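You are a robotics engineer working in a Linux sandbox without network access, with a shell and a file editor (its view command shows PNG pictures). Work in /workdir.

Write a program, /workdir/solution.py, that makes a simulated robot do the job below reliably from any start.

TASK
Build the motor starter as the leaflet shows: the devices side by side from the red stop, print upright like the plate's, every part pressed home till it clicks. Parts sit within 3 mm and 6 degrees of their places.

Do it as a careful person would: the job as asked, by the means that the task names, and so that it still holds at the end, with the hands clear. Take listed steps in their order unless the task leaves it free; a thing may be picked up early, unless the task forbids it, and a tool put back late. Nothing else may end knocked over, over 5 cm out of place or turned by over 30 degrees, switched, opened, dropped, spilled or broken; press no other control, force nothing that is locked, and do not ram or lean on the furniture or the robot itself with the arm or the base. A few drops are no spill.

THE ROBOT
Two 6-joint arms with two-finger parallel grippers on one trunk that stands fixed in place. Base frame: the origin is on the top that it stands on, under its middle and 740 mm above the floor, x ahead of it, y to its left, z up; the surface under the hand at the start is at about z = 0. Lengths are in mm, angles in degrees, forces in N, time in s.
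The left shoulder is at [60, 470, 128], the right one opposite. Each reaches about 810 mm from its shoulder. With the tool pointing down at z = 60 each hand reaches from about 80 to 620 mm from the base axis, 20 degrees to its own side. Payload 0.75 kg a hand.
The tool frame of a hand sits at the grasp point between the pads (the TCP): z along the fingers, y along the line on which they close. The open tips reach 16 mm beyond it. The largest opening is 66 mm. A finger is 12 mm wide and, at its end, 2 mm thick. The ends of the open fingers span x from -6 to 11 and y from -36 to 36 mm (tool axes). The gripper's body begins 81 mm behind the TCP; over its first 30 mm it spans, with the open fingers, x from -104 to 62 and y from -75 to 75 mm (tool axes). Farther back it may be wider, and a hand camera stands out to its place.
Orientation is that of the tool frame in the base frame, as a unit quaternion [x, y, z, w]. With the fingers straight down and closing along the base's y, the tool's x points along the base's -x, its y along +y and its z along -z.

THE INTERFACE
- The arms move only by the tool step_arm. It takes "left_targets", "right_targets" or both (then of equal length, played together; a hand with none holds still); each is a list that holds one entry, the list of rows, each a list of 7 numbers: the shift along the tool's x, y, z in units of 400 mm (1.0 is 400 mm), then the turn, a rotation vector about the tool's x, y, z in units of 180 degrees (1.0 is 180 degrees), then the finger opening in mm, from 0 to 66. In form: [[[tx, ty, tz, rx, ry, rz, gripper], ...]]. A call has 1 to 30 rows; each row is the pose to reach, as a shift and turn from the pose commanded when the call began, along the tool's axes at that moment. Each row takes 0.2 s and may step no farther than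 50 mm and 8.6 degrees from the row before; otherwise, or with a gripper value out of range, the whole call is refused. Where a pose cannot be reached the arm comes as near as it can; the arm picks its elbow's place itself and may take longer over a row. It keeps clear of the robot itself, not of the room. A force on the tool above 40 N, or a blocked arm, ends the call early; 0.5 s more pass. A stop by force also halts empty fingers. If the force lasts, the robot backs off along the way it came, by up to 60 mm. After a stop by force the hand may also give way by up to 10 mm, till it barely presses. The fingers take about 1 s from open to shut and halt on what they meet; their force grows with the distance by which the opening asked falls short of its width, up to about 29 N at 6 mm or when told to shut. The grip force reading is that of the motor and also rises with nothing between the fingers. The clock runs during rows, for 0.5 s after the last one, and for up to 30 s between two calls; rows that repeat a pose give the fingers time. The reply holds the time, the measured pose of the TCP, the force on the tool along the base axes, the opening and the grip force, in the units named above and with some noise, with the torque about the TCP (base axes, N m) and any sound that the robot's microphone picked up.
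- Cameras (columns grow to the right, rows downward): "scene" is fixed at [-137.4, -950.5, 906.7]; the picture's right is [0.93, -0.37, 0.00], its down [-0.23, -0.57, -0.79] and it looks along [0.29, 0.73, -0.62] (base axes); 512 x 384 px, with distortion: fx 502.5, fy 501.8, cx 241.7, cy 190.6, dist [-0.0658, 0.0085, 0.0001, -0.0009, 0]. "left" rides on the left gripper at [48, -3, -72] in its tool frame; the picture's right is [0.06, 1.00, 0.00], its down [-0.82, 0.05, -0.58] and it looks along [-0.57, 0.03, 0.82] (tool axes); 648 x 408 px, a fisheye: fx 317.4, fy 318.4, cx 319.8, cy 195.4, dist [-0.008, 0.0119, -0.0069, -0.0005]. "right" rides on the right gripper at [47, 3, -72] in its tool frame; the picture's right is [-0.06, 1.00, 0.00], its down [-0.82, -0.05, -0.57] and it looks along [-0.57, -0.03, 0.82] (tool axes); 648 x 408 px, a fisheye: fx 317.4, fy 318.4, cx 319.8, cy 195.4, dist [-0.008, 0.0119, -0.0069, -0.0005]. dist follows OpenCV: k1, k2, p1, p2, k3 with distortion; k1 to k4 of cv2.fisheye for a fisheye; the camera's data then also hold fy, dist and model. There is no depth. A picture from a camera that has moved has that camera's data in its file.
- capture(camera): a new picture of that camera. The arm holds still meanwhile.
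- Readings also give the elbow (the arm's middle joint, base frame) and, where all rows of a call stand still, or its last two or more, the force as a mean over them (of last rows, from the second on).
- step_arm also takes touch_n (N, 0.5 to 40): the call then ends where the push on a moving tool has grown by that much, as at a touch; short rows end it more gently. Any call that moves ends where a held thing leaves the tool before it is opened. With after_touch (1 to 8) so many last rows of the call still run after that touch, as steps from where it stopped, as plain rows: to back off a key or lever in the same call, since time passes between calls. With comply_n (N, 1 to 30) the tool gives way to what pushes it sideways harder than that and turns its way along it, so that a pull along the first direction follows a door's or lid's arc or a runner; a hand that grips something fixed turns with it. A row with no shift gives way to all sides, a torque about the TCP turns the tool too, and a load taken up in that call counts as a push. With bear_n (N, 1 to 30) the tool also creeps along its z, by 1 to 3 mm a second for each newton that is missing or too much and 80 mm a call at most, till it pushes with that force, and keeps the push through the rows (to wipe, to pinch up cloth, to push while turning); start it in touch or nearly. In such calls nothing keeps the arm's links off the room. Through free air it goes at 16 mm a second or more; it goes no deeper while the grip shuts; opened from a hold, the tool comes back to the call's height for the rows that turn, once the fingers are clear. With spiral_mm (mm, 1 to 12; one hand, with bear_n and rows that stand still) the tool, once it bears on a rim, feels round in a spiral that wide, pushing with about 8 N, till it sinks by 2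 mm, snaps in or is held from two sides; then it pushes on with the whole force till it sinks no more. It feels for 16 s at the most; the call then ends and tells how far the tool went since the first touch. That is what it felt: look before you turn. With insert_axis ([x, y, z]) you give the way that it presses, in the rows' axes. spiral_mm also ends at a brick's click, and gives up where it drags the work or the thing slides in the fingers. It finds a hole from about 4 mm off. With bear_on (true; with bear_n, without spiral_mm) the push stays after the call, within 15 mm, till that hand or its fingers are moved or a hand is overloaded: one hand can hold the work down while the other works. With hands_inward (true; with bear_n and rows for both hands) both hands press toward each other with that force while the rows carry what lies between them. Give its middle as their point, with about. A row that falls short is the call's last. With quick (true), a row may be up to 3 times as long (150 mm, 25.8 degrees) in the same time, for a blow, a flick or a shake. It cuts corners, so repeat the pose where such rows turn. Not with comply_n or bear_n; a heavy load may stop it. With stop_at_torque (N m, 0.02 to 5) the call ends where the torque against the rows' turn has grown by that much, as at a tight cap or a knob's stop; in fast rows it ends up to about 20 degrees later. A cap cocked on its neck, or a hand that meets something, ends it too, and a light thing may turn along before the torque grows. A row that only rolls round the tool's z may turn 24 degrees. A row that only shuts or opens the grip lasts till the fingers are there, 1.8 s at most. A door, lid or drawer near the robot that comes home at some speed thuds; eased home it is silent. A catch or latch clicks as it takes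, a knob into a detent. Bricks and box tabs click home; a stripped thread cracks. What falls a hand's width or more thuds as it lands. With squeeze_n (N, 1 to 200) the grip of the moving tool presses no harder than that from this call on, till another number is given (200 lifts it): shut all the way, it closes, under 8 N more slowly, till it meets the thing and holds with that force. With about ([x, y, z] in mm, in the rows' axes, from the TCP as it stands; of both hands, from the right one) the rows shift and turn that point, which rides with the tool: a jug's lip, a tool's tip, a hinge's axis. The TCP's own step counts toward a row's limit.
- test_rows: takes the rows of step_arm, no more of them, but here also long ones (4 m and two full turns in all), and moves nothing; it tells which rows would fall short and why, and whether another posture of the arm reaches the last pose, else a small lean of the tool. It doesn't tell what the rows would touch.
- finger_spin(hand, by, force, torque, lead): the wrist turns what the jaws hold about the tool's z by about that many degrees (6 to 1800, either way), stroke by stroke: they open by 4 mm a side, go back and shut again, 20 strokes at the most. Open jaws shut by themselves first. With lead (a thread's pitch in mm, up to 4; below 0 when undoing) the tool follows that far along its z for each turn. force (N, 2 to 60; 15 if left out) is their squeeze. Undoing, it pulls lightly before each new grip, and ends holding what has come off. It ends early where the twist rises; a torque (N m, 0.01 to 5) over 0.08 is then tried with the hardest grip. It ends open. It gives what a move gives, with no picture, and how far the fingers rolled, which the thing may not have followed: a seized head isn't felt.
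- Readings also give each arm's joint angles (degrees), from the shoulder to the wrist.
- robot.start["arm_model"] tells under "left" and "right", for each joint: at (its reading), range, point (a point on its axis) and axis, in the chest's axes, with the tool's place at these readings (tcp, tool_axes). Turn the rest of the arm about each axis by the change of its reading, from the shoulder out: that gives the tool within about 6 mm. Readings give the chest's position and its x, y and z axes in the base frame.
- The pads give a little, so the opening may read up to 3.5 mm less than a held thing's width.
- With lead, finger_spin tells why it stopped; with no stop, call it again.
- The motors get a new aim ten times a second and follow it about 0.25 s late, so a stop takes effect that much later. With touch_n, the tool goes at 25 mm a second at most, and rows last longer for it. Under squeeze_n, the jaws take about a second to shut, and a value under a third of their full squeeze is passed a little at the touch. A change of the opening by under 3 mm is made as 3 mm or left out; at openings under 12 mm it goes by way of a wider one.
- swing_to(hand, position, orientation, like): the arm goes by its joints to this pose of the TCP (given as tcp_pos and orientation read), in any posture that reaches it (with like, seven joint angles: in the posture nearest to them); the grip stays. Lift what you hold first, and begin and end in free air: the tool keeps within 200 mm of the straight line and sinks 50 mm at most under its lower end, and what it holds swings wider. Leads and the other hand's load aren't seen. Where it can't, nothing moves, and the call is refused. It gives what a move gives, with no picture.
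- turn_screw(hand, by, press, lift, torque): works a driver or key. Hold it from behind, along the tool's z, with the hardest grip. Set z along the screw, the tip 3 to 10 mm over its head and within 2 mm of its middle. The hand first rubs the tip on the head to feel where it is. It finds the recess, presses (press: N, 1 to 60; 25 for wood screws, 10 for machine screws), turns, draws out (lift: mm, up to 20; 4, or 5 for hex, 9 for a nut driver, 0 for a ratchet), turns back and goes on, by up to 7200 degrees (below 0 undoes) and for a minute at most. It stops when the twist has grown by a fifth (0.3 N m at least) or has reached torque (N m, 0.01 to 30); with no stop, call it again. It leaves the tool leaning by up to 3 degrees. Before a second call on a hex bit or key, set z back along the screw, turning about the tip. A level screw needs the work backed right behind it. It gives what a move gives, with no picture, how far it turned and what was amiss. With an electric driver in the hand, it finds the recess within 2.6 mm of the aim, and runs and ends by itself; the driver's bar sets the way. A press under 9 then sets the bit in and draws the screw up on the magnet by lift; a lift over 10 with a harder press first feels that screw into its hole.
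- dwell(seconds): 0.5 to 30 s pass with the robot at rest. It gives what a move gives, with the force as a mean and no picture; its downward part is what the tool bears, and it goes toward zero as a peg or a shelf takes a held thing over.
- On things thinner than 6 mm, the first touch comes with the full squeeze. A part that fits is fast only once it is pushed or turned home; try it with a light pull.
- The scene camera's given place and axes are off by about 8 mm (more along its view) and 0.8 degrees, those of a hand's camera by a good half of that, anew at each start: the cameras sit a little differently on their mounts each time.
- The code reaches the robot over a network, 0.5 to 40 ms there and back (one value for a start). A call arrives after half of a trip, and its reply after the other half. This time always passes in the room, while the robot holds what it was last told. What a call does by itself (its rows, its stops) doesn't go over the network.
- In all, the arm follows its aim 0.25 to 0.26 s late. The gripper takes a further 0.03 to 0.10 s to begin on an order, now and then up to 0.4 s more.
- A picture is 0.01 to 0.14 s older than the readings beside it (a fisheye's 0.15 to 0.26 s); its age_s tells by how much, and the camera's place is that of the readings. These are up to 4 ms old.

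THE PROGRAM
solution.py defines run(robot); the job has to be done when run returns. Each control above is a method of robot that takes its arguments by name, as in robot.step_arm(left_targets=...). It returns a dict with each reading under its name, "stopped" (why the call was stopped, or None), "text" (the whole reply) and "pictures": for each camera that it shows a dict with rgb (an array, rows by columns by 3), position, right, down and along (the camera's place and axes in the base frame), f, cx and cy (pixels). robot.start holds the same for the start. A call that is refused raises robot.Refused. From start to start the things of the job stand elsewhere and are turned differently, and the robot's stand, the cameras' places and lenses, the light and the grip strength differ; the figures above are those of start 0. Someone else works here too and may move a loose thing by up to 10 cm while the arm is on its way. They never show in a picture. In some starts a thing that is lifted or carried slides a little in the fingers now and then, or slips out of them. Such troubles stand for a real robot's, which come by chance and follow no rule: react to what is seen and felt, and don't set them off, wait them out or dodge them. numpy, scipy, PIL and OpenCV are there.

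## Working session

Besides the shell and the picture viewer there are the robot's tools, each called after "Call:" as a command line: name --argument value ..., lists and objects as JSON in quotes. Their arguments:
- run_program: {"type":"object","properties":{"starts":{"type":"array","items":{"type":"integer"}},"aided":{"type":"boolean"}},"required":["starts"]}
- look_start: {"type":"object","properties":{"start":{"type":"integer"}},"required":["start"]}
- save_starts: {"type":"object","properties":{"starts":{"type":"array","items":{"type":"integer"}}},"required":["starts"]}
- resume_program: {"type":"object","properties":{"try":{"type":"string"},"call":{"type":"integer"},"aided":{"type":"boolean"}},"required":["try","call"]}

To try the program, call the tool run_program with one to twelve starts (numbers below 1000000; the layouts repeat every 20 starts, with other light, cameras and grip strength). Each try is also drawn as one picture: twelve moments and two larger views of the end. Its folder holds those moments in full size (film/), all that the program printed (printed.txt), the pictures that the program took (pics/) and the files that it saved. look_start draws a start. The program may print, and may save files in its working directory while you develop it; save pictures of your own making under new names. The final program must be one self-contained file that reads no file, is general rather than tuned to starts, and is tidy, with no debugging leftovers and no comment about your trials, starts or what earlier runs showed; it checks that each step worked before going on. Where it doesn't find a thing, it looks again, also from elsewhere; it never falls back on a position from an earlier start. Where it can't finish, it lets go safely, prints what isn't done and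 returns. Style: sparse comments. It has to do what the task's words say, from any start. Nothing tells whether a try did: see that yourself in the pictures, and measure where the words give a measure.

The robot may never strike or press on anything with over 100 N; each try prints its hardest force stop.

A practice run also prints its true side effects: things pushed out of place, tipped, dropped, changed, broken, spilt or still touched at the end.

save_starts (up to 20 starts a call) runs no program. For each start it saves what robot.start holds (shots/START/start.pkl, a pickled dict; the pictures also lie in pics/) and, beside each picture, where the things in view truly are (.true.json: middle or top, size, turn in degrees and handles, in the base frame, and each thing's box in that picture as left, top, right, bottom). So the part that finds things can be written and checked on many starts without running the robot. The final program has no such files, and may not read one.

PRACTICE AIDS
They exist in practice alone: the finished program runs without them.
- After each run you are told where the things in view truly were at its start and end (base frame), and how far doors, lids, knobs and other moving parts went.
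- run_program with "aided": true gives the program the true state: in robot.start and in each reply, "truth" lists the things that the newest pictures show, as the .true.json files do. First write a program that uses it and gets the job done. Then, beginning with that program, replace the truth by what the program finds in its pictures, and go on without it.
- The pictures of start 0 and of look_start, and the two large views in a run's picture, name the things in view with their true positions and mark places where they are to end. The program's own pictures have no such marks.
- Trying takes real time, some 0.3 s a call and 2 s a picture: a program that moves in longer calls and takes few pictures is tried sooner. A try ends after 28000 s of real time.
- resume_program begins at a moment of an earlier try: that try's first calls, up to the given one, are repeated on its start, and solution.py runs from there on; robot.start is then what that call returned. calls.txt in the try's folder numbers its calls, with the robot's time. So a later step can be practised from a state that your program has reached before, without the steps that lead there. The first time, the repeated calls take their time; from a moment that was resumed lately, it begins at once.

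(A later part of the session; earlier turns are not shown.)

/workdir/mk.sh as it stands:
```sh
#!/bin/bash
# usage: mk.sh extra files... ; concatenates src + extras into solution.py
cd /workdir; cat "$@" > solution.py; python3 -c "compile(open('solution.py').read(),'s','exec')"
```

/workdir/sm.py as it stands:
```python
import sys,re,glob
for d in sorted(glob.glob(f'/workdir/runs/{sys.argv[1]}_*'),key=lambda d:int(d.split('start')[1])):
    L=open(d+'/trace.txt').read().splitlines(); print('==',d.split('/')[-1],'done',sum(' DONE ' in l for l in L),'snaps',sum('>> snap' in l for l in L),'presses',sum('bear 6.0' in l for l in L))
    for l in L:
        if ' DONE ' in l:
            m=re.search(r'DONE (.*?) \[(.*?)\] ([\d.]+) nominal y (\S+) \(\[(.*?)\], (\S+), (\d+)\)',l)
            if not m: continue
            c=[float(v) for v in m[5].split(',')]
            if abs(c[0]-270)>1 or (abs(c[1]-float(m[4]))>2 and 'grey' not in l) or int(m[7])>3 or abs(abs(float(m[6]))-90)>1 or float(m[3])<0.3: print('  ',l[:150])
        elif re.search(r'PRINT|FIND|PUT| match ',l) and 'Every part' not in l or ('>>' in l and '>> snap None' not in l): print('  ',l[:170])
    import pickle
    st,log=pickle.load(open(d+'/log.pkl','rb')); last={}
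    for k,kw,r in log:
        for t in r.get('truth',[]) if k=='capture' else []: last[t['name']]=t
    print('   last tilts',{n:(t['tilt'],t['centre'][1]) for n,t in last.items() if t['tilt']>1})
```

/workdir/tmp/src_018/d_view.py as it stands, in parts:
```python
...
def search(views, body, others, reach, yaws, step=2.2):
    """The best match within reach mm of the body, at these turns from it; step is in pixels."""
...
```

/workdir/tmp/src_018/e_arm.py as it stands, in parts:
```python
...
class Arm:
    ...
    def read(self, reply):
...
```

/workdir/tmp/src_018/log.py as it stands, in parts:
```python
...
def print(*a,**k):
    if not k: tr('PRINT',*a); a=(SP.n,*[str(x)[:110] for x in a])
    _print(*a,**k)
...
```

Call:
run_program --starts '[32,33,34,35,36,37,38,39,40,41,42,43]' --aided true

```text
start 32: the program ran to its end; ended at 823 s after 443 calls; force stops 0; side effects: none; picture: runs/019_start32/film.png
truly, at the start (base frame, mm): circuit breaker middle [224.0, 362.0, 44.0], turned -82.0 degrees; fuse holder middle [230.0, 287.0, 43.0], turned -89.0 degrees; rail contactor middle [236.0, 216.0, 42.0], turned -83.0 degrees; blue timer middle [353.0, 384.0, 42.0], turned -87.0 degrees; relay socket middle [358.0, 322.0, 27.0], turned -80.0 degrees; grey terminal middle [230.0, -245.0, 31.0], turned -88.0 degrees; grey terminal middle [229.0, -297.0, 31.0], turned -95.0 degrees; grey terminal middle [227.0, -349.0, 31.0], turned -89.0 degrees; blue terminal middle [226.0, -403.0, 31.0], turned -93.0 degrees; earth terminal middle [315.0, -247.0, 31.0], turned -86.0 degrees; end stop middle [314.0, -302.0, 27.0], turned -88.0 degrees; fuse carrier middle [312.0, -362.0, 19.0], turned -87.0 degrees; auxiliary block middle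 [365.0, 241.0, 20.0], turned -81.0 degrees; orange relay middle [397.0, -279.0, 25.0], turned -87.0 degrees; yellow marker middle [395.0, -364.0, 19.0], turned -87.0 degrees; mounting plate middle [270.0, -25.0, 24.0], turned -90.0 degrees
truly, at the end (base frame, mm): circuit breaker middle [270.0, 69.0, 49.0], turned -90.0 degrees; fuse holder middle [270.0, 33.0, 48.0], turned -90.0 degrees; rail contactor middle [270.0, 1.0, 47.0], turned -90.0 degrees; blue timer middle [270.0, -31.0, 47.0], turned -90.0 degrees; relay socket middle [270.0, -55.0, 32.0], turned -90.0 degrees; grey terminal middle [270.0, -100.0, 36.0], turned -90.0 degrees; grey terminal middle [270.0, -75.0, 36.0], turned -90.0 degrees; grey terminal middle [270.0, -87.0, 36.0], turned -90.0 degrees; blue terminal middle [270.0, -112.0, 36.0], turned -90.0 degrees; earth terminal middle [270.0, -125.0, 36.0], turned -90.0 degrees; end stop middle [270.0, -138.0, 32.0], turned -90.0 degrees; fuse carrier middle [270.0, 33.0, 89.0], turned -90.0 degrees; auxiliary block middle [270.0, 1.0, 90.0], turned -90.0 degrees; orange relay middle [270.0, -55.0, 63.0], turned -90.0 degrees; yellow marker middle [270.0, -138.0, 57.0], turned -90.0 degrees; switchgear kit board middle [298.0, 297.0, 4.0], turned -85.0 degrees
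443 Every part has clicked home and was seen in its place.
calls 443 t 823.4 cpu 88

start 33: the program ran to its end; ended at 771 s after 436 calls; force stops 0; side effects: none; picture: runs/019_start33/film.png
truly, at the start (base frame, mm): circuit breaker middle [214.0, 363.0, 44.0], turned -84.0 degrees; fuse holder middle [218.0, 288.0, 43.0], turned -91.0 degrees; rail contactor middle [222.0, 217.0, 42.0], turned -85.0 degrees; blue timer middle [343.0, 383.0, 42.0], turned -89.0 degrees; relay socket middle [346.0, 321.0, 27.0], turned -82.0 degrees; grey terminal middle [204.0, -249.0, 31.0], turned -86.0 degrees; grey terminal middle [205.0, -301.0, 31.0], turned -93.0 degrees; grey terminal middle [206.0, -353.0, 31.0], turned -87.0 degrees; blue terminal middle [207.0, -407.0, 31.0], turned -91.0 degrees; earth terminal middle [289.0, -247.0, 31.0], turned -84.0 degrees; end stop middle [290.0, -302.0, 27.0], turned -86.0 degrees; fuse carrier middle [291.0, -362.0, 19.0], turned -85.0 degrees; auxiliary block middle [351.0, 239.0, 20.0], turned -83.0 degrees; orange relay middle [373.0, -276.0, 25.0], turned -85.0 degrees; yellow marker middle [374.0, -361.0, 19.0], turned -85.0 degrees; mounting plate middle [270.0, -25.0, 24.0], turned -90.0 degrees
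truly, at the end (base frame, mm): circuit breaker middle [270.0, 69.0, 49.0], turned -90.0 degrees; fuse holder middle [270.0, 33.0, 48.0], turned -90.0 degrees; rail contactor middle [270.0, 1.0, 47.0], turned -90.0 degrees; blue timer middle [271.0, -32.0, 47.0], turned -90.0 degrees; relay socket middle [270.0, -55.0, 32.0], turned -90.0 degrees; grey terminal middle [270.0, -87.0, 36.0], turned -90.0 degrees; grey terminal middle [270.0, -75.0, 36.0], turned -90.0 degrees; grey terminal middle [270.0, -100.0, 36.0], turned -90.0 degrees; blue terminal middle [270.0, -112.0, 36.0], turned -90.0 degrees; earth terminal middle [270.0, -125.0, 36.0], turned -90.0 degrees; end stop middle [270.0, -138.0, 32.0], turned -90.0 degrees; fuse carrier middle [270.0, 33.0, 89.0], turned -90.0 degrees; auxiliary block middle [270.0, 1.0, 90.0], turned -90.0 degrees; orange relay middle [270.0, -55.0, 63.0], turned -90.0 degrees; yellow marker middle [270.0, -138.0, 57.0], turned -90.0 degrees; switchgear kit board middle [286.0, 297.0, 4.0], turned -87.0 degrees
436 Every part has clicked home and was seen in its place.
calls 436 t 771.4 cpu 62

start 34: the program ran to its end; ended at 796 s after 445 calls; force stops 0; side effects: none; picture: runs/019_start34/film.png
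truly, at the start (base frame, mm): circuit breaker middle [239.0, 363.0, 44.0], turned -83.0 degrees; fuse holder middle [245.0, 289.0, 43.0], turned -90.0 degrees; rail contactor middle [250.0, 218.0, 42.0], turned -84.0 degrees; blue timer middle [368.0, 385.0, 42.0], turned -88.0 degrees; relay socket middle [372.0, 323.0, 27.0], turned -81.0 degrees; grey terminal middle [228.0, -247.0, 31.0], turned -92.0 degrees; grey terminal middle [224.0, -299.0, 31.0], turned -99.0 degrees; grey terminal middle [219.0, -351.0, 31.0], turned -93.0 degrees; blue terminal middle [214.0, -405.0, 31.0], turned -97.0 degrees; earth terminal middle [313.0, -255.0, 31.0], turned -90.0 degrees; end stop middle [308.0, -309.0, 27.0], turned -92.0 degrees; fuse carrier middle [303.0, -369.0, 19.0], turned -91.0 degrees; auxiliary block middle [379.0, 241.0, 20.0], turned -82.0 degrees; orange relay middle [393.0, -292.0, 25.0], turned -91.0 degrees; yellow marker middle [386.0, -376.0, 19.0], turned -91.0 degrees; mounting plate middle [270.0, -25.0, 24.0], turned -90.0 degrees
truly, at the end (base frame, mm): circuit breaker middle [270.0, 69.0, 49.0], turned -90.0 degrees; fuse holder middle [270.0, 33.0, 48.0], turned -90.0 degrees; rail contactor middle [270.0, 1.0, 47.0], turned -90.0 degrees; blue timer middle [270.0, -31.0, 47.0], turned -90.0 degrees; relay socket middle [270.0, -54.0, 32.0], turned -90.0 degrees; grey terminal middle [270.0, -87.0, 36.0], turned -90.0 degrees; grey terminal middle [270.0, -75.0, 36.0], turned -90.0 degrees; grey terminal middle [270.0, -100.0, 36.0], turned -89.0 degrees; blue terminal middle [270.0, -112.0, 36.0], turned -90.0 degrees; earth terminal middle [270.0, -125.0, 36.0], turned -90.0 degrees; end stop middle [270.0, -138.0, 32.0],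 turned -90.0 degrees; fuse carrier middle [270.0, 33.0, 89.0], turned -90.0 degrees; auxiliary block middle [270.0, 1.0, 90.0], turned -90.0 degrees; orange relay middle [270.0, -54.0, 63.0], turned -90.0 degrees; yellow marker middle [270.0, -138.0, 57.0], turned -90.0 degrees; terminal kit board middle [301.0, -334.0, 4.0], turned -95.0 degrees
445 Every part has clicked home and was seen in its place.
calls 445 t 796.3 cpu 67

start 35: the program ran to its end; ended at 853 s after 472 calls; force stops 0; side effects: none; picture: runs/019_start35/film.png
truly, at the start (base frame, mm): circuit breaker middle [221.0, 335.0, 44.0], turned -87.0 degrees; fuse holder middle [222.0, 260.0, 43.0], turned -94.0 degrees; rail contactor middle [222.0, 189.0, 42.0], turned -88.0 degrees; blue timer middle [351.0, 348.0, 42.0], turned -92.0 degrees; relay socket middle [352.0, 286.0, 27.0], turned -85.0 degrees; grey terminal middle [230.0, -243.0, 31.0], turned -97.0 degrees; grey terminal middle [221.0, -295.0, 31.0], turned -104.0 degrees; grey terminal middle [212.0, -346.0, 31.0], turned -98.0 degrees; blue terminal middle [203.0, -399.0, 31.0], turned -102.0 degrees; earth terminal middle [314.0, -258.0, 31.0], turned -95.0 degrees; end stop middle [304.0, -312.0, 27.0], turned -97.0 degrees; fuse carrier middle [294.0, -371.0, 19.0], turned -96.0 degrees; auxiliary block middle [352.0, 204.0, 20.0], turned -86.0 degrees; orange relay middle [390.0, -301.0, 25.0], turned -96.0 degrees; yellow marker middle [376.0, -385.0, 19.0], turned -96.0 degrees; mounting plate middle [270.0, -25.0, 24.0], turned -90.0 degrees
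truly, at the end (base frame, mm): circuit breaker middle [270.0, 69.0, 49.0], turned -90.0 degrees; fuse holder middle [270.0, 33.0, 48.0], turned -90.0 degrees; rail contactor middle [270.0, 1.0, 47.0], turned -90.0 degrees; blue timer middle [271.0, -31.0, 47.0], turned -90.0 degrees; relay socket middle [270.0, -55.0, 32.0], turned -90.0 degrees; grey terminal middle [270.0, -87.0, 36.0], turned -90.0 degrees; grey terminal middle [270.0, -75.0, 36.0], turned -90.0 degrees; grey terminal middle [270.0, -100.0, 36.0], turned -90.0 degrees; blue terminal middle [270.0, -112.0, 36.0], turned -90.0 degrees; earth terminal middle [270.0, -125.0, 36.0], turned -90.0 degrees; end stop middle [270.0, -138.0, 32.0], turned -90.0 degrees; fuse carrier middle [270.0, 33.0, 89.0], turned -90.0 degrees; auxiliary block middle [270.0, 1.0, 90.0], turned -90.0 degrees; orange relay middle [270.0, -55.0, 63.0], turned -90.0 degrees; yellow marker middle [270.0, -138.0, 57.0], turned -90.0 degrees; switchgear kit board middle [290.0, 265.0, 4.0], turned -90.0 degrees
295 earth terminal: stopped in row 5 (right hand): the held thing left the tool; the commanded pose is now the mea
472 Every part has clicked home and was seen in its place.
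calls 472 t 853.5 cpu 86

start 36: the program ran to its end; ended at 817 s after 461 calls; force stops 0; side effects: none; picture: runs/019_start36/film.png
truly, at the start (base frame, mm): circuit breaker middle [204.0, 346.0, 44.0], turned -80.0 degrees; fuse holder middle [212.0, 271.0, 43.0], turned -87.0 degrees; rail contactor middle [220.0, 201.0, 42.0], turned -81.0 degrees; blue timer middle [331.0, 373.0, 42.0], turned -85.0 degrees; relay socket middle [339.0, 311.0, 27.0], turned -78.0 degrees; grey terminal middle [224.0, -242.0, 31.0], turned -92.0 degrees; grey terminal middle [220.0, -294.0, 31.0], turned -99.0 degrees; grey terminal middle [215.0, -345.0, 31.0], turned -93.0 degrees; blue terminal middle [210.0, -399.0, 31.0], turned -97.0 degrees; earth terminal middle [309.0, -249.0, 31.0], turned -90.0 degrees; end stop middle [304.0, -304.0, 27.0], turned -92.0 degrees; fuse carrier middle [299.0, -364.0, 19.0], turned -91.0 degrees; auxiliary block middle [348.0, 230.0, 20.0], turned -79.0 degrees; orange relay middle [389.0, -286.0, 25.0], turned -91.0 degrees; yellow marker middle [381.0, -371.0, 19.0], turned -91.0 degrees; mounting plate middle [270.0, -25.0, 24.0], turned -90.0 degrees
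truly, at the end (base frame, mm): circuit breaker middle [270.0, 69.0, 49.0], turned -90.0 degrees; fuse holder middle [270.0, 33.0, 48.0], turned -90.0 degrees; rail contactor middle [270.0, 1.0, 47.0], turned -90.0 degrees; blue timer middle [270.0, -31.0, 47.0], turned -90.0 degrees; relay socket middle [270.0, -54.0, 32.0], turned -90.0 degrees; grey terminal middle [270.0, -87.0, 36.0], turned -90.0 degrees; grey terminal middle [270.0, -75.0, 36.0], turned -90.0 degrees; grey terminal middle [270.0, -100.0, 36.0], turned -90.0 degrees; blue terminal middle [270.0, -112.0, 36.0], turned -90.0 degrees; earth terminal middle [270.0, -125.0, 36.0], turned -90.0 degrees; end stop middle [270.0, -138.0, 32.0], turned -90.0 degrees; fuse carrier middle [270.0, 33.0, 89.0], turned -90.0 degrees; auxiliary block middle [270.0, 1.0, 90.0], turned -90.0 degrees; orange relay middle [270.0, -54.0, 63.0], turned -90.0 degrees; yellow marker middle [270.0, -138.0, 57.0], turned -90.0 degrees; terminal kit board middle [297.0, -328.0, 4.0], turned -95.0 degrees
138 relay socket: stopped in row 6 (left hand): the held thing left the tool; the commanded pose is now the measur
461 Every part has clicked home and was seen in its place.
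calls 461 t 817.0 cpu 70

start 37: the program ran to its end; ended at 939 s after 440 calls; force stops 0; side effects: none; picture: runs/019_start37/film.png
truly, at the start (base frame, mm): circuit breaker middle [203.0, 365.0, 44.0], turned -80.0 degrees; fuse holder middle [211.0, 290.0, 43.0], turned -87.0 degrees; rail contactor middle [219.0, 220.0, 42.0], turned -81.0 degrees; blue timer middle [330.0, 392.0, 42.0], turned -85.0 degrees; relay socket middle [337.0, 330.0, 27.0], turned -78.0 degrees; grey terminal middle [211.0, -246.0, 31.0], turned -87.0 degrees; grey terminal middle [211.0, -298.0, 31.0], turned -94.0 degrees; grey terminal middle [211.0, -350.0, 31.0], turned -88.0 degrees; blue terminal middle [210.0, -404.0, 31.0], turned -92.0 degrees; earth terminal middle [296.0, -246.0, 31.0], turned -85.0 degrees; end stop middle [296.0, -301.0, 27.0], turned -87.0 degrees; fuse carrier middle [296.0, -361.0, 19.0], turned -86.0 degrees; auxiliary block middle [347.0, 249.0, 20.0], turned -79.0 degrees; orange relay middle [379.0, -277.0, 25.0], turned -86.0 degrees; yellow marker middle [379.0, -362.0, 19.0], turned -86.0 degrees; mounting plate middle [270.0, -25.0, 24.0], turned -90.0 degrees
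truly, at the end (base frame, mm): circuit breaker middle [270.0, 69.0, 49.0], turned -90.0 degrees; fuse holder middle [270.0, 33.0, 48.0], turned -90.0 degrees; rail contactor middle [270.0, 1.0, 47.0], turned -90.0 degrees; blue timer middle [270.0, -32.0, 47.0], turned -90.0 degrees; relay socket middle [270.0, -55.0, 32.0], turned -90.0 degrees; grey terminal middle [270.0, -87.0, 36.0], turned -90.0 degrees; grey terminal middle [270.0, -75.0, 36.0], turned -90.0 degrees; grey terminal middle [270.0, -100.0, 36.0], turned -90.0 degrees; blue terminal middle [270.0, -112.0, 36.0], turned -90.0 degrees; earth terminal middle [270.0, -125.0, 36.0], turned -90.0 degrees; end stop middle [270.0, -138.0, 32.0], turned -90.0 degrees; fuse carrier middle [270.0, 33.0, 89.0], turned -90.0 degrees; auxiliary block middle [270.0, 1.0, 90.0], turned -90.0 degrees; orange relay middle [270.0, -55.0, 63.0], turned -90.0 degrees; yellow marker middle [270.0, -138.0, 57.0], turned -91.0 degrees; switchgear kit board middle [278.0, 303.0, 4.0], turned -83.0 degrees
440 Every part has clicked home and was seen in its place.
calls 440 t 939.2 cpu 219

start 38: the program ran to its end; ended at 801 s after 446 calls; force stops 0; side effects: none; picture: runs/019_start38/film.png
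truly, at the start (base frame, mm): circuit breaker middle [254.0, 360.0, 44.0], turned -88.0 degrees; fuse holder middle [253.0, 285.0, 43.0], turned -95.0 degrees; rail contactor middle [252.0, 214.0, 42.0], turned -89.0 degrees; blue timer middle [384.0, 371.0, 42.0], turned -93.0 degrees; relay socket middle [384.0, 309.0, 27.0], turned -86.0 degrees; grey terminal middle [224.0, -247.0, 31.0], turned -90.0 degrees; grey terminal middle [221.0, -299.0, 31.0], turned -97.0 degrees; grey terminal middle [218.0, -351.0, 31.0], turned -91.0 degrees; blue terminal middle [215.0, -405.0, 31.0], turned -95.0 degrees; earth terminal middle [308.0, -252.0, 31.0], turned -88.0 degrees; end stop middle [305.0, -307.0, 27.0], turned -90.0 degrees; fuse carrier middle [302.0, -367.0, 19.0], turned -89.0 degrees; auxiliary block middle [383.0, 227.0, 20.0], turned -87.0 degrees; orange relay middle [390.0, -286.0, 25.0], turned -89.0 degrees; yellow marker middle [385.0, -371.0, 19.0], turned -89.0 degrees; mounting plate middle [270.0, -25.0, 24.0], turned -90.0 degrees
truly, at the end (base frame, mm): circuit breaker middle [270.0, 69.0, 49.0], turned -90.0 degrees; fuse holder middle [270.0, 33.0, 48.0], turned -90.0 degrees; rail contactor middle [270.0, 1.0, 47.0], turned -90.0 degrees; blue timer middle [270.0, -31.0, 47.0], turned -90.0 degrees; relay socket middle [270.0, -55.0, 32.0], turned -90.0 degrees; grey terminal middle [270.0, -87.0, 36.0], turned -90.0 degrees; grey terminal middle [270.0, -75.0, 36.0], turned -90.0 degrees; grey terminal middle [270.0, -100.0, 36.0], turned -90.0 degrees; blue terminal middle [270.0, -112.0, 36.0], turned -90.0 degrees; earth terminal middle [270.0, -125.0, 36.0], turned -90.0 degrees; end stop middle [270.0, -138.0, 32.0],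 turned -89.0 degrees; fuse carrier middle [270.0, 33.0, 89.0], turned -89.0 degrees; auxiliary block middle [270.0, 1.0, 90.0], turned -90.0 degrees; orange relay middle [270.0, -55.0, 63.0], turned -90.0 degrees; yellow marker middle [270.0, -138.0, 57.0], turned -89.0 degrees; switchgear kit board middle [321.0, 290.0, 4.0], turned -91.0 degrees
446 Every part has clicked home and was seen in its place.
calls 446 t 800.8 cpu 64

start 39: the program ran to its end; ended at 866 s after 464 calls; force stops 0; side effects: none; picture: runs/019_start39/film.png
truly, at the start (base frame, mm): circuit breaker middle [223.0, 354.0, 44.0], turned -81.0 degrees; fuse holder middle [231.0, 279.0, 43.0], turned -88.0 degrees; rail contactor middle [238.0, 208.0, 42.0], turned -82.0 degrees; blue timer middle [351.0, 379.0, 42.0], turned -86.0 degrees; relay socket middle [357.0, 318.0, 27.0], turned -79.0 degrees; grey terminal middle [191.0, -248.0, 31.0], turned -84.0 degrees; grey terminal middle [194.0, -300.0, 31.0], turned -91.0 degrees; grey terminal middle [197.0, -352.0, 31.0], turned -85.0 degrees; blue terminal middle [200.0, -406.0, 31.0], turned -89.0 degrees; earth terminal middle [276.0, -243.0, 31.0], turned -82.0 degrees; end stop middle [279.0, -298.0, 27.0], turned -84.0 degrees; fuse carrier middle [283.0, -357.0, 19.0], turned -83.0 degrees; auxiliary block middle [366.0, 236.0, 20.0], turned -80.0 degrees; orange relay middle [360.0, -268.0, 25.0], turned -83.0 degrees; yellow marker middle [366.0, -353.0, 19.0], turned -83.0 degrees; mounting plate middle [270.0, -25.0, 24.0], turned -90.0 degrees
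truly, at the end (base frame, mm): circuit breaker middle [270.0, 68.0, 49.0], turned -90.0 degrees; fuse holder middle [270.0, 33.0, 48.0], turned -90.0 degrees; rail contactor middle [270.0, 1.0, 47.0], turned -90.0 degrees; blue timer middle [270.0, -32.0, 47.0], turned -90.0 degrees; relay socket middle [270.0, -55.0, 32.0], turned -90.0 degrees; grey terminal middle [270.0, -100.0, 36.0], turned -90.0 degrees; grey terminal middle [270.0, -75.0, 36.0], turned -90.0 degrees; grey terminal middle [270.0, -88.0, 36.0], turned -90.0 degrees; blue terminal middle [270.0, -113.0, 36.0], turned -90.0 degrees; earth terminal middle [270.0, -125.0, 36.0], turned -90.0 degrees; end stop middle [270.0, -139.0, 32.0], turned -90.0 degrees; fuse carrier middle [270.0, 33.0, 89.0], turned -90.0 degrees; auxiliary block middle [270.0, 1.0, 90.0], turned -90.0 degrees; orange relay middle [270.0, -55.0, 63.0], turned -90.0 degrees; yellow marker middle [270.0, -139.0, 57.0], turned -90.0 degrees; terminal kit board middle [276.0, -323.0, 4.0], turned -87.0 degrees
464 Every part has clicked home and was seen in its place.
calls 464 t 866.2 cpu 108

start 40: the program ran to its end; ended at 794 s after 435 calls; force stops 0; side effects: none; picture: runs/019_start40/film.png
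truly, at the start (base frame, mm): circuit breaker middle [240.0, 358.0, 44.0], turned -87.0 degrees; fuse holder middle [240.0, 283.0, 43.0], turned -94.0 degrees; rail contactor middle [240.0, 212.0, 42.0], turned -88.0 degrees; blue timer middle [370.0, 369.0, 42.0], turned -92.0 degrees; relay socket middle [370.0, 307.0, 27.0], turned -85.0 degrees; grey terminal middle [238.0, -243.0, 31.0], turned -93.0 degrees; grey terminal middle [232.0, -295.0, 31.0], turned -100.0 degrees; grey terminal middle [227.0, -346.0, 31.0], turned -94.0 degrees; blue terminal middle [221.0, -400.0, 31.0], turned -98.0 degrees; earth terminal middle [322.0, -252.0, 31.0], turned -91.0 degrees; end stop middle [316.0, -306.0, 27.0], turned -93.0 degrees; fuse carrier middle [310.0, -366.0, 19.0], turned -92.0 degrees; auxiliary block middle [370.0, 225.0, 20.0], turned -86.0 degrees; orange relay middle [401.0, -290.0, 25.0], turned -92.0 degrees; yellow marker middle [392.0, -375.0, 19.0], turned -92.0 degrees; mounting plate middle [270.0, -25.0, 24.0], turned -90.0 degrees
truly, at the end (base frame, mm): circuit breaker middle [270.0, 68.0, 49.0], turned -90.0 degrees; fuse holder middle [270.0, 33.0, 48.0], turned -90.0 degrees; rail contactor middle [270.0, 1.0, 47.0], turned -90.0 degrees; blue timer middle [270.0, -31.0, 47.0], turned -90.0 degrees; relay socket middle [270.0, -55.0, 32.0], turned -90.0 degrees; grey terminal middle [270.0, -88.0, 36.0], turned -90.0 degrees; grey terminal middle [270.0, -75.0, 36.0], turned -90.0 degrees; grey terminal middle [270.0, -100.0, 36.0], turned -89.0 degrees; blue terminal middle [270.0, -113.0, 36.0], turned -90.0 degrees; earth terminal middle [270.0, -125.0, 36.0], turned -90.0 degrees; end stop middle [270.0, -139.0, 32.0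], turned -89.0 degrees; fuse carrier middle [270.0, 33.0, 89.0], turned -90.0 degrees; auxiliary block middle [270.0, 1.0, 90.0], turned -90.0 degrees; orange relay middle [270.0, -55.0, 63.0], turned -90.0 degrees; yellow marker middle [270.0, -139.0, 57.0], turned -90.0 degrees; switchgear kit board middle [308.0, 288.0, 4.0], turned -90.0 degrees
435 Every part has clicked home and was seen in its place.
calls 435 t 794.0 cpu 67

start 41: the program ran to its end; ended at 785 s after 435 calls; force stops 0; side effects: none; picture: runs/019_start41/film.png
truly, at the start (base frame, mm): circuit breaker middle [188.0, 358.0, 44.0], turned -80.0 degrees; fuse holder middle [197.0, 284.0, 43.0], turned -87.0 degrees; rail contactor middle [205.0, 213.0, 42.0], turned -81.0 degrees; blue timer middle [316.0, 385.0, 42.0], turned -85.0 degrees; relay socket middle [323.0, 324.0, 27.0], turned -78.0 degrees; grey terminal middle [240.0, -246.0, 31.0], turned -89.0 degrees; grey terminal middle [238.0, -298.0, 31.0], turned -96.0 degrees; grey terminal middle [235.0, -350.0, 31.0], turned -90.0 degrees; blue terminal middle [233.0, -404.0, 31.0], turned -94.0 degrees; earth terminal middle [325.0, -250.0, 31.0], turned -87.0 degrees; end stop middle [322.0, -305.0, 27.0], turned -89.0 degrees; fuse carrier middle [320.0, -365.0, 19.0], turned -88.0 degrees; auxiliary block middle [333.0, 242.0, 20.0], turned -79.0 degrees; orange relay middle [406.0, -283.0, 25.0], turned -88.0 degrees; yellow marker middle [403.0, -368.0, 19.0], turned -88.0 degrees; mounting plate middle [270.0, -25.0, 24.0], turned -90.0 degrees
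truly, at the end (base frame, mm): circuit breaker middle [270.0, 69.0, 49.0], turned -90.0 degrees; fuse holder middle [270.0, 33.0, 48.0], turned -90.0 degrees; rail contactor middle [270.0, 1.0, 47.0], turned -90.0 degrees; blue timer middle [271.0, -30.0, 47.0], turned -90.0 degrees; relay socket middle [270.0, -54.0, 32.0], turned -90.0 degrees; grey terminal middle [270.0, -87.0, 36.0], turned -90.0 degrees; grey terminal middle [270.0, -75.0, 36.0], turned -90.0 degrees; grey terminal middle [270.0, -100.0, 36.0], turned -90.0 degrees; blue terminal middle [270.0, -112.0, 36.0], turned -90.0 degrees; earth terminal middle [270.0, -125.0, 36.0], turned -90.0 degrees; end stop middle [270.0, -138.0, 32.0], turned -90.0 degrees; fuse carrier middle [270.0, 34.0, 89.0], turned -90.0 degrees; auxiliary block middle [270.0, 1.0, 90.0], turned -90.0 degrees; orange relay middle [270.0, -54.0, 63.0], turned -90.0 degrees; yellow marker middle [270.0, -138.0, 57.0], turned -90.0 degrees; terminal kit board middle [316.0, -329.0, 4.0], turned -92.0 degrees
435 Every part has clicked home and was seen in its place.
calls 435 t 785.0 cpu 64

start 42: the program ran to its end; ended at 873 s after 464 calls; force stops 0; side effects: none; picture: runs/019_start42/film.png
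truly, at the start (base frame, mm): circuit breaker middle [253.0, 336.0, 44.0], turned -86.0 degrees; fuse holder middle [254.0, 261.0, 43.0], turned -93.0 degrees; rail contactor middle [255.0, 190.0, 42.0], turned -87.0 degrees; blue timer middle [383.0, 349.0, 42.0], turned -91.0 degrees; relay socket middle [384.0, 287.0, 27.0], turned -84.0 degrees; grey terminal middle [208.0, -249.0, 31.0], turned -85.0 degrees; grey terminal middle [210.0, -301.0, 31.0], turned -92.0 degrees; grey terminal middle [212.0, -352.0, 31.0], turned -86.0 degrees; blue terminal middle [214.0, -406.0, 31.0], turned -90.0 degrees; earth terminal middle [293.0, -245.0, 31.0], turned -83.0 degrees; end stop middle [295.0, -300.0, 27.0], turned -85.0 degrees; fuse carrier middle [297.0, -360.0, 19.0], turned -84.0 degrees; auxiliary block middle [385.0, 206.0, 20.0], turned -85.0 degrees; orange relay middle [377.0, -272.0, 25.0], turned -84.0 degrees; yellow marker middle [380.0, -357.0, 19.0], turned -84.0 degrees; mounting plate middle [270.0, -25.0, 24.0], turned -90.0 degrees
truly, at the end (base frame, mm): circuit breaker middle [270.0, 69.0, 49.0], turned -90.0 degrees; fuse holder middle [270.0, 33.0, 48.0], turned -90.0 degrees; rail contactor middle [270.0, 1.0, 47.0], turned -90.0 degrees; blue timer middle [270.0, -31.0, 47.0], turned -90.0 degrees; relay socket middle [270.0, -55.0, 32.0], turned -90.0 degrees; grey terminal middle [270.0, -87.0, 36.0], turned -89.0 degrees; grey terminal middle [270.0, -75.0, 36.0], turned -90.0 degrees; grey terminal middle [270.0, -100.0, 36.0], turned -89.0 degrees; blue terminal middle [270.0, -112.0, 36.0], turned -90.0 degrees; earth terminal middle [270.0, -125.0, 36.0], turned -90.0 degrees; end stop middle [270.0, -138.0, 32.0],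 turned -90.0 degrees; fuse carrier middle [270.0, 33.0, 89.0], turned -90.0 degrees; auxiliary block middle [270.0, 1.0, 90.0], turned -90.0 degrees; orange relay middle [270.0, -55.0, 63.0], turned -90.0 degrees; yellow marker middle [270.0, -138.0, 57.0], turned -90.0 degrees; terminal kit board middle [291.0, -325.0, 4.0], turned -88.0 degrees
33 circuit breaker: stopped in row 5 (left hand): the held thing left the tool; the commanded pose is now the mea
464 Every part has clicked home and was seen in its place.
calls 464 t 873.3 cpu 103

start 43: the program ran to its end; ended at 891 s after 451 calls; force stops 0; side effects: none; picture: runs/019_start43/film.png
truly, at the start (base frame, mm): circuit breaker middle [244.0, 336.0, 44.0], turned -83.0 degrees; fuse holder middle [248.0, 262.0, 43.0], turned -90.0 degrees; rail contactor middle [253.0, 191.0, 42.0], turned -84.0 degrees; blue timer middle [373.0, 357.0, 42.0], turned -88.0 degrees; relay socket middle [377.0, 295.0, 27.0], turned -81.0 degrees; grey terminal middle [213.0, -244.0, 31.0], turned -90.0 degrees; grey terminal middle [210.0, -296.0, 31.0], turned -97.0 degrees; grey terminal middle [207.0, -348.0, 31.0], turned -91.0 degrees; blue terminal middle [205.0, -401.0, 31.0], turned -95.0 degrees; earth terminal middle [298.0, -248.0, 31.0], turned -88.0 degrees; end stop middle [295.0, -303.0, 27.0], turned -90.0 degrees; fuse carrier middle [292.0, -363.0, 19.0], turned -89.0 degrees; auxiliary block middle [382.0, 213.0, 20.0], turned -82.0 degrees; orange relay middle [379.0, -282.0, 25.0], turned -89.0 degrees; yellow marker middle [375.0, -367.0, 19.0], turned -89.0 degrees; mounting plate middle [270.0, -25.0, 24.0], turned -90.0 degrees
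truly, at the end (base frame, mm): circuit breaker middle [270.0, 68.0, 49.0], turned -90.0 degrees; fuse holder middle [270.0, 33.0, 48.0], turned -90.0 degrees; rail contactor middle [270.0, 1.0, 47.0], turned -90.0 degrees; blue timer middle [271.0, -31.0, 47.0], turned -90.0 degrees; relay socket middle [270.0, -54.0, 32.0], turned -90.0 degrees; grey terminal middle [270.0, -100.0, 36.0], turned -89.0 degrees; grey terminal middle [270.0, -75.0, 36.0], turned -89.0 degrees; grey terminal middle [270.0, -88.0, 36.0], turned -90.0 degrees; blue terminal middle [270.0, -113.0, 36.0], turned -90.0 degrees; earth terminal middle [270.0, -125.0, 36.0], turned -90.0 degrees; end stop middle [270.0, -139.0, 32.0], turned -90.0 degrees; fuse carrier middle [270.0, 33.0, 89.0], turned -90.0 degrees; auxiliary block middle [270.0, 1.0, 90.0], turned -90.0 degrees; orange relay middle [270.0, -54.0, 63.0], turned -90.0 degrees; yellow marker middle [270.0, -139.0, 57.0], turned -90.0 degrees; switchgear kit board middle [316.0, 271.0, 4.0], turned -86.0 degrees
54 circuit breaker: it doesn't show in its place
451 Every part has clicked home and was seen in its place.
calls 451 t 891.3 cpu 146
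```

```bash
cd /workdir; python3 sm.py 019
```

```text
== 019_start32 done 15 snaps 15 presses 17
   last tilts {}
== 019_start33 done 15 snaps 15 presses 15
   253 PUT blue terminal [ 332.8 -393.1    8.     0.     0.   -89.9]
   last tilts {}
== 019_start34 done 15 snaps 15 presses 15
   253 PUT blue terminal [ 337.4 -409.4    8.    -0.     0.   -96. ]
   last tilts {}
== 019_start35 done 15 snaps 15 presses 15
   253 PUT blue terminal [ 327.  -420.7    8.     0.    -0.  -102.8]
   295    >> None stopped in row 5 (right hand): the held thing left the tool; the commanded pose is now the measured one
   295 PRINT earth terminal: stopped in row 5 (right hand): the held thing left the tool; the commanded pose is now the measured one
   295 FIND earth terminal [ 316.  -263.3  104.9]
   299  match 100 0.71 (array([ 272.1, -260.4,   34.7]), array([ 66.8, -73.3, -72.8])) ([271.0, -255.0, 33.0], -94.0, 90)
   303  match 0 0.73 (array([ 272.3, -260.2,   34.8]), array([ 67.6, -73.8, -72.3])) ([271.0, -255.0, 33.0], -94.0, 90)
   313 PUT earth terminal [ 327.  -420.7    8.    -0.    -0.   -94.9]
   last tilts {}
== 019_start36 done 15 snaps 15 presses 15
   138    >> None stopped in row 6 (left hand): the held thing left the tool; the commanded pose is now the measured one
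   138 PRINT relay socket: stopped in row 6 (left hand): the held thing left the tool; the commanded pose is now the measured one
   138 FIND relay socket [334.4 305.9 109.3]
   142  match 100 0.60 (array([344.9, 301.3,  27.3]), array([-0.2, -0.2, 84.1])) ([349.0, 308.0, 27.0], -95.0, 0)
   146  match 0 0.65 (array([343.7, 301.4,  27.8]), array([-0.1, -0.2, 84. ])) ([349.0, 308.0, 27.0], -95.0, 0)
   270 PUT blue terminal [ 333.5 -400.1    8.     0.     0.   -97.1]
   last tilts {}
== 019_start37 done 15 snaps 15 presses 15
   251 PUT blue terminal [ 343.1 -400.8    8.    -0.    -0.   -91.8]
   last tilts {}
== 019_start38 done 15 snaps 15 presses 15
   254 PUT blue terminal [ 340.9 -402.3    8.    -0.    -0.   -94.9]
   last tilts {}
== 019_start39 done 15 snaps 15 presses 16
   255 PUT blue terminal [ 328.4 -395.3    8.    -0.     0.   -89.5]
   last tilts {}
== 019_start40 done 15 snaps 15 presses 15
   last tilts {}
== 019_start41 done 15 snaps 15 presses 16
   last tilts {}
== 019_start42 done 15 snaps 15 presses 15
   33    >> None stopped in row 5 (left hand): the held thing left the tool; the commanded pose is now the measured one
   33 PRINT circuit breaker: stopped in row 5 (left hand): the held thing left the tool; the commanded pose is now the measured one
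   33 FIND circuit breaker [259.4 340.2 113.7]
   37  match 100 0.75 (array([258.8, 341.7,  46.2]), array([ -0.1,   0.5, -83.3])) ([254.0, 337.0, 44.0], -86.0, 0)
   41  match 0 0.78 (array([260.2, 341.8,  46.9]), array([  0.2,   0.4, -83. ])) ([254.0, 337.0, 44.0], -86.0, 0)
   271 PUT blue terminal [ 332.6 -399.3    8.    -0.     0.   -89.6]
   last tilts {}
== 019_start43 done 15 snaps 15 presses 15
   54 PRINT circuit breaker: it doesn't show in its place
   259 PUT blue terminal [ 332.3 -400.2    8.    -0.     0.   -94. ]
   last tilts {}
```

```bash
cd /workdir && awk '$1>=25 && $1<=90' runs/019_start43/trace.txt | cut -c1-210; head -3 runs/019_start43/trace.txt; ls runs/019_start43/pics | head -30; cat rp.py | head -40
```

```text
25 left [ 0.   0.2 -0.7 -3.  -0.1  0.1  0.  -0.   0.9] 5 [280.7 -22.9]
25  seen circuit breaker 0.73 [247.7 340.7  47.2] [ -0.    0.  -82.3] ([244.0, 336.0, 44.0], -83.0, 0)
25  seen fuse holder 0.53 [253.9 266.   44.4] [  0.    0.  -88.9] ([248.0, 262.0, 43.0], -90.0, 0)
25  seen contactor 0.47 [262.1 191.6  45.2] [ -0.    0.  -83.2] ([253.0, 191.0, 42.0], -84.0, 0)
25  seen timer 0.62 [376.3 363.8  41.4] [  0.   -0.  -87.1] ([373.0, 357.0, 42.0], -88.0, 0)
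25  seen relay socket 0.58 [382.5 301.5  25.5] [ -0.  -0. -80.] ([377.0, 295.0, 27.0], -81.0, 0)
25  seen auxiliary block 0.60 [391.4 215.5  22.3] [ -0.   -0.  -81.3] ([382.0, 213.0, 20.0], -82.0, 0)
26 TAKE circuit breaker std
28  seen circuit breaker 0.75 [250.2 338.4  47.2] [ -0.   -0.  -82.4] ([244.0, 336.0, 44.0], -83.0, 0)
30  seen circuit breaker 0.66 [249.8 339.7  46.2] [ -0.   -0.  -82.2] ([244.0, 336.0, 44.0], -83.0, 0)
36   obs [ 6.4  0.3 85.2  0.4 -1.8  0.5] held [ 0.7  0.1 -0.3  0.4 -2.4 -0.1] 0.44 plate [ 1.2  0.7  1.5  0.  -0.  -0.1] 0.60 ([271.0, 60.0, 134.0], -89.0, 0)
38   obs [ 4.8 -0.7 13.9 -0.1  0.1 -0.1] held [ 0.8  0.1 -0.2  0.4 -2.4 -0.1] 0.46 plate [-1.6 -0.1  0.3  0.1 -0.   0.1] 0.54 ([270.0, 62.0, 63.0], -90.0, 2)
40   obs [ 1.7  0.7  7.   0.  -0.2  0.2] held [ 0.8  0.  -0.1  0.3 -2.4 -0.1] 0.47 plate [ 0.2  0.3  0.   0.1 -0.1 -0.5] 0.51 ([271.0, 65.0, 56.0], -90.0, 2)
45    bear 6.0 [279.6  71.6  17.1] [-0.9  2.5  1.8]
46   obs [-1.  -0.3  1.9 -0.2  0.7  0.5] held [ 0.6  0.1 -0.2  0.4 -2.2 -0.1] 0.47 plate [-0.   0.1  0.1  0.1 -0.1 -0.2] 0.52 ([270.0, 67.0, 51.0], -90.0, 3)
47    bear 12.0 [279.6  71.6  16.4] [ 0.4  0.3 12.5]
48    bear 18.0 [279.7  71.4  16.3] [-0.7  1.2 17.1]
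49    bear 24.0 [279.8  71.7  16. ] [-0.8  2.  22.5]
50    >> snap None
50    bear 29.0 [279.2  73.4  14.6] [-2.   2.3 29. ]
51    bear -0.0 [279.1  73.3  14.8] [ 2.2 -5.5 -1.7]
54 PRINT circuit breaker: it doesn't show in its place
56  DONE circuit breaker [-1.1 -0.4  0.1  0.1 -0.9  0.3] 0.60 nominal y 68.5 ([270.0, 68.0, 49.0], -90.0, 0) t 143.2
57 TAKE fuse holder std
59  seen fuse holder 0.55 [255.9 262.9  45.7] [ -0.   -0.  -89.2] ([248.0, 262.0, 43.0], -90.0, 0)
61  seen fuse holder 0.56 [255.6 263.9  44.8] [ -0.   -0.  -89.3] ([248.0, 262.0, 43.0], -90.0, 0)
67   obs [ 8.4 -0.2 89.   0.9 -1.9  0. ] held [-0.1  0.4  0.1  0.8 -1.8 -0. ] 0.54 plate [-1.3 -0.5 -0.9  0.1 -0.  -0.1] 0.61 ([270.0, 23.0, 136.0], -90.0, 0)
69   obs [ 5.7 -0.2 15.  -0.   0.1 -0.3] held [-0.1  0.3 -0.   0.8 -1.9  0.1] 0.48 plate [-0.9 -0.2  1.1  0.3 -0.1  0.2] 0.52 ([270.0, 26.0, 64.0], -90.0, 2)
71   obs [ 2.2 -0.4  7.4  0.1  0.1 -0.2] held [-0.1  0.4 -0.   0.9 -1.9  0.1] 0.48 plate [-2.1 -0.1 -0.1  0.2  0.1 -0. ] 0.53 ([269.0, 31.0, 56.0], -90.0, 3)
77    bear 6.0 [280.2  35.1  21.5] [-0.8  1.1  3.9]
78   obs [-0.6 -0.1  6.4  0.2  1.6 -0.2] held [-0.7  0.4  0.   0.8 -1.1  0.1] 0.48 plate [ 2.1  0.4 -0.4  0.2 -0.1  0.1] 0.50 ([270.0, 31.0, 54.0], -90.0, 3)
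79    bear 12.0 [279.8  35.1  20. ] [ 1.2 -1.4 10. ]
80    >> snap None
80    bear 18.0 [279.7  35.3  15.1] [ 1.8 -3.5 15.4]
81    bear -0.0 [279.7  35.3  15.3] [-0.9  1.7 -4.5]
84  DONE fuse holder [ 0.4 -0.2  1.   0.1  2.2  0. ] 0.39 nominal y 33.0 ([270.0, 31.0, 48.0], -90.0, 3) t 189.8
85 TAKE contactor std
87  seen contactor 0.55 [261.5 191.8  44.7] [ -0.   -0.  -83.2] ([253.0, 191.0, 42.0], -84.0, 0)
89  seen contactor 0.49 [261.2 192.8  44.5] [ -0.   -0.  -83.2] ([253.0, 191.0, 42.0], -84.0, 0)
13 right [-0.   0.1  0.2  0.8 -1.3  3.4  0.   0.   4. ] 5 [272.7 -24.7]
14  seen grey terminal 0.72 [ 211.6 -294.9   32.1] [ -0.    0.  -95.8] ([210.0, -296.0, 31.0], -97.0, 0)
14  seen grey terminal 0.70 [ 209.9 -346.7   32. ] [  0.   0. -91.] ([207.0, -348.0, 31.0], -91.0, 0)
000_left.json
000_left.png
000_right.json
000_right.png
000_scene.json
000_scene.png
006_right.json
006_right.png
008_right.json
008_right.png
012_right.json
012_right.png
015_right.json
015_right.png
018_right.json
018_right.png
023_left.json
023_left.png
025_left.json
025_left.png
029_left.json
029_left.png
032_left.json
032_left.png
035_left.json
035_left.png
040_left.json
040_left.png
042_left.json
042_left.png
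import sys,pickle,types,numpy as np
def replay(run,hook=None,code=None):
    st,log=pickle.load(open(f'/workdir/runs/{run}/log.pkl','rb')); it=iter(log)
    class Ref(Exception): pass
    class R:
        start=st; Refused=Ref; n=0; truth=[]
        def __getattr__(s,k):
            def f(**kw):
                kk,_,r=next(it); s.n+=1; assert kk==k,(kk,k,s.n)
                if k=='capture': s.truth=r.get('truth',[])
                return r
            return f
    full=open(code or f'/workdir/runs/{run}/solution.py').read(); src=full.split('import pickle, time, functools')[0]
    if 'ONLY=None' in full: src+=full[full.index('ONLY=None'):full.index('_run=run')]+'\n'.join(l for l in full.splitlines() if l.startswith('ONLY='))
    G={'print':lambda *a,**k:None}; exec(src,G); r=R()
    if hook: hook(G,r)
    try: G['run'](r)
    except (StopIteration,RuntimeError) as e: print('end',repr(e))
    return G
def dump(run):
    rec=[]
    def hook(G,r):
        J=G['Job']; sp=J.see_plate
        def see(self,part,view,hiding):
            h=part.hand
            rec.append(dict(n=r.n,i=self.parts.index(part),name=part.name,side=h.side,pic=view.lens,tool=view.tool,mount=view.mount,gap=view.gap,angles=h.angles,errors=h.errors,
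                held=h.load.T.copy() if h.load else None,plate=h.places['plate'].copy(),truth=r.truth,seat=part.seat.copy(),force=h.force))
            sp(self,part,view,hiding); rec[-1]['after']=h.places['plate'].copy()
        J.see_plate=see
    replay(run,hook); pickle.dump(rec,open(f'/workdir/tmp/obs_{run}.pkl','wb')); print(run,len(rec))
if __name__=='__main__': dump(sys.argv[1])
```

```bash
cd /workdir && cat > sn.py <<'E'
import sys,re,glob,collections
C=collections.defaultdict(collections.Counter); S=collections.defaultdict(list); SE=collections.defaultdict(list)
for run in sys.argv[1:]:
  for d in glob.glob(f'/workdir/runs/{run}_*'):
    L=open(d+'/trace.txt').read().splitlines(); name=None
    for i,l in enumerate(L):
        m=re.search(r'TAKE (.*?) (std|\[)',l)
        if m: name=m[1]
        if '>> snap' in l:
            m=re.search(r'bear (\S+)',L[i+1]); C[name][m[1] if m and L[i+1].split()[0]==l.split()[0] else 'move']+=1
        m=re.search(r' DONE (.*?) \[(.*?)\] ([\d.]+)',l)
        if m: S[m[1]].append(float(m[3]))
        m=re.search(r' seen (.*?) ([\d.]+) \[',l)
        if m: SE[m[1]].append(float(m[2]))
for k,v in C.items(): print(f'{k:18s}',sorted(v.items(),key=lambda x:float(x[0]) if x[0]!='move' else 0),'done',sorted(S[k])[:3],'seen',sorted(SE[k])[:3])
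E
python3 sn.py 017 018 019
```

```text
circuit breaker    [('18.0', 3), ('24.0', 24), ('29.0', 3)] done [0.48, 0.52, 0.52] seen [0.52, 0.64, 0.64]
fuse holder        [('12.0', 2), ('18.0', 26), ('24.0', 2)] done [0.3, 0.33, 0.35] seen [0.33, 0.33, 0.41]
contactor          [('18.0', 2), ('24.0', 27), ('29.0', 1)] done [0.43, 0.43, 0.43] seen [0.43, 0.44, 0.45]
timer              [('18.0', 30)] done [0.21, 0.22, 0.51] seen [0.58, 0.6, 0.6]
relay socket       [('move', 1), ('-0.0', 1), ('6.0', 1), ('12.0', 3), ('18.0', 23), ('24.0', 2), ('29.0', 1)] done [0.32, 0.33, 0.34] seen [0.47, 0.47, 0.49]
grey terminal      [('12.0', 18), ('18.0', 72)] done [0.42, 0.44, 0.44] seen [0.63, 0.64, 0.64]
blue terminal      [('12.0', 5), ('18.0', 25)] done [0.54, 0.54, 0.54] seen [0.41, 0.47, 0.49]
earth terminal     [('12.0', 8), ('18.0', 22)] done [0.55, 0.56, 0.57] seen [0.56, 0.56, 0.56]
end stop           [('12.0', 4), ('18.0', 26)] done [0.44, 0.49, 0.49] seen [0.66, 0.66, 0.67]
fuse carrier       [('18.0', 29), ('24.0', 1)] done [0.69, 0.69, 0.69] seen [0.62, 0.68, 0.68]
auxiliary block    [('18.0', 29), ('24.0', 1)] done [0.66, 0.72, 0.74] seen [0.6, 0.62, 0.64]
relay              [('18.0', 30)] done [0.69, 0.73, 0.76] seen [0.62, 0.7, 0.7]
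marker             [('12.0', 14), ('18.0', 16)] done [0.72, 0.73, 0.73] seen [0.49, 0.51, 0.52]
```

```bash
cd /workdir && ./mk.sh src/[a-h]_*.py && wc solution.py && python3 - <<'E'
import ast,re,collections
s=open('solution.py').read(); t=ast.parse(s)
names=collections.Counter(re.findall(r'[A-Za-z_][A-Za-z_0-9]*',s))
defs=set()
for n in ast.walk(t):
    if isinstance(n,(ast.FunctionDef,ast.ClassDef)): defs.add(n.name)
    if isinstance(n,ast.Name) and isinstance(n.ctx,ast.Store): defs.add(n.id)
    if isinstance(n,ast.Attribute) and isinstance(n.ctx,ast.Store): defs.add(n.attr)
    if isinstance(n,ast.arg): defs.add(n.arg)
print('once:',[d for d in defs if names[d]<2])
loads={n.attr for n in ast.walk(t) if isinstance(n,ast.Attribute) and isinstance(n.ctx,ast.Load)}
print('attr never read:',{n.attr for n in ast.walk(t) if isinstance(n,ast.Attribute) and isinstance(n.ctx,ast.Store)}-loads)
for f in ast.walk(t):
    if isinstance(f,ast.FunctionDef):
        st={n.id for n in ast.walk(f) if isinstance(n,ast.Name) and isinstance(n.ctx,ast.Store)}|{a.arg for a in f.args.args}
        ld={n.id for n in ast.walk(f) if isinstance(n,ast.Name) and isinstance(n.ctx,ast.Load)}
        u=st-ld-{'_','self'}
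        if u: print(f.name,u)
for i,l in enumerate(s.splitlines(),1):
    if len(l)>120: print(i,len(l),l.strip()[:70])
E
grep -n "#" solution.py
```

```text
 1330  7919 64876 solution.py
once: ['run', 'on_level']
attr never read: {'force'}
room {'part'}
112 123 faces = [self.face_spots(i, axis, side, step) for i in range(len(self.
141 121 corners = [(u * (lo, hi)[a] + v * (lo, hi)[b], u * (1 - 2 * a), v * (1
156 126 lo, hi = (corner[:self.solids] for corner in (self.lo + self.bevels[:,
175 133 return [rot(yaw * UP) @ face for face in faces for yaw in range(0, 180
213 123 return [wall for side in (-1, 1) for wall in (box(2.35, length, floor,
214 124 box(width, 2.35, floor, floor + 4, colour, y=side * (length / 2 + play
338 123 cv2.polylines(view.clear, np.round(self.project(self.visible_edges(bod
397 125 """For the body slid by each of the shifts (x, y): how well its colour
413 121 leeway = 1 + (0.15 * norm(expected[:, :2], axis=1) + 0.7 * np.maximum(
444 131 colour, edge, share = np.stack([likeness(view, Body(body.shape, T), ot
495 132 colour, edge, share = np.hstack([likeness(view, body, others, np.zeros
503 128 for spread, reaches, odds in (((4, 4, 1.5, 0.7, 0.7, 5), (5, 3), 1), (
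526 125 """Fits a held part, from many starts if it shows less well than expec
806 126 HOUSING = np.vstack([grid(np.linspace(-104, 62, 9), np.linspace(-75, 7
813 123 fingers = np.c_[8 + 0.2 * depth - across * (9.7 + 0.56 * depth), side 
818 121 """An arm with its camera, what it holds (load, in the tool's axes) an
921 121 # In the leaflet's order: part, hand, its place on the plate (x, z), t
1060 122 """Looks for a part round where it last was, then over the board and t
1064 143 for spot, yaws, reach in ((last, (70, 0, 35), 100), (last, (35, -35, 0
1088 132 spots = [*apply(board, grid(np.linspace(-72, 72, 5), np.linspace(-90, 
1097 123 awkward = norm((x - 330, y - board[1, 3])) + abs(wrap(yaw_of(T @ part.
1153 122 """Takes the part by its grip for the rail. First stands it up, or mov
1159 125 grip = next((grip for grip in sorted(rooms, key=rooms.get, reverse=Tru
15:# ---------------------------------------------------------------- geometry
90:# ---------------------------------------------------------------- shapes
198:# ---------------------------------------------------------------- the kit
199:# Each thing's own axes: x along the rail away from the red stop, y up its print, z up from its foot.
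256:# ---------------------------------------------------------------- pictures
539:# ---------------------------------------------------------------- arms
542:FRICTION = np.array([0.33, 0.6, 0.44, 0.12, 0.11, 0.23])  # degrees by which a sliding joint trails its aim
543:STIFFNESS = np.array([1.2, 4.4, 3.9, 1.4, 0.7, 0.3])  # N m per degree
546:SMOOTH = [1, 3, 4, 5]  # the joints that can make small steps
681:            if before[3:] @ step[3:] < -90 ** 2:  # past half a turn
755:# ---------------------------------------------------------------- calibration
802:# ---------------------------------------------------------------- hands
919:# ---------------------------------------------------------------- the job
921:# In the leaflet's order: part, hand, its place on the plate (x, z), the fingertips on it (x, z), its width there, weight
939:SEEN = 0.27  # the least score of a true match
940:TIPPING = 50  # how far the tool leans to take up a fallen part
958:        self.tries, self.checks = 0, 0  # checks: how many more looks may confirm a click
1007:    # ---- finding
1074:    # ---- picking
1170:    # ---- fitting
1303:            if hand.popped:  # a neighbour may have come off
```

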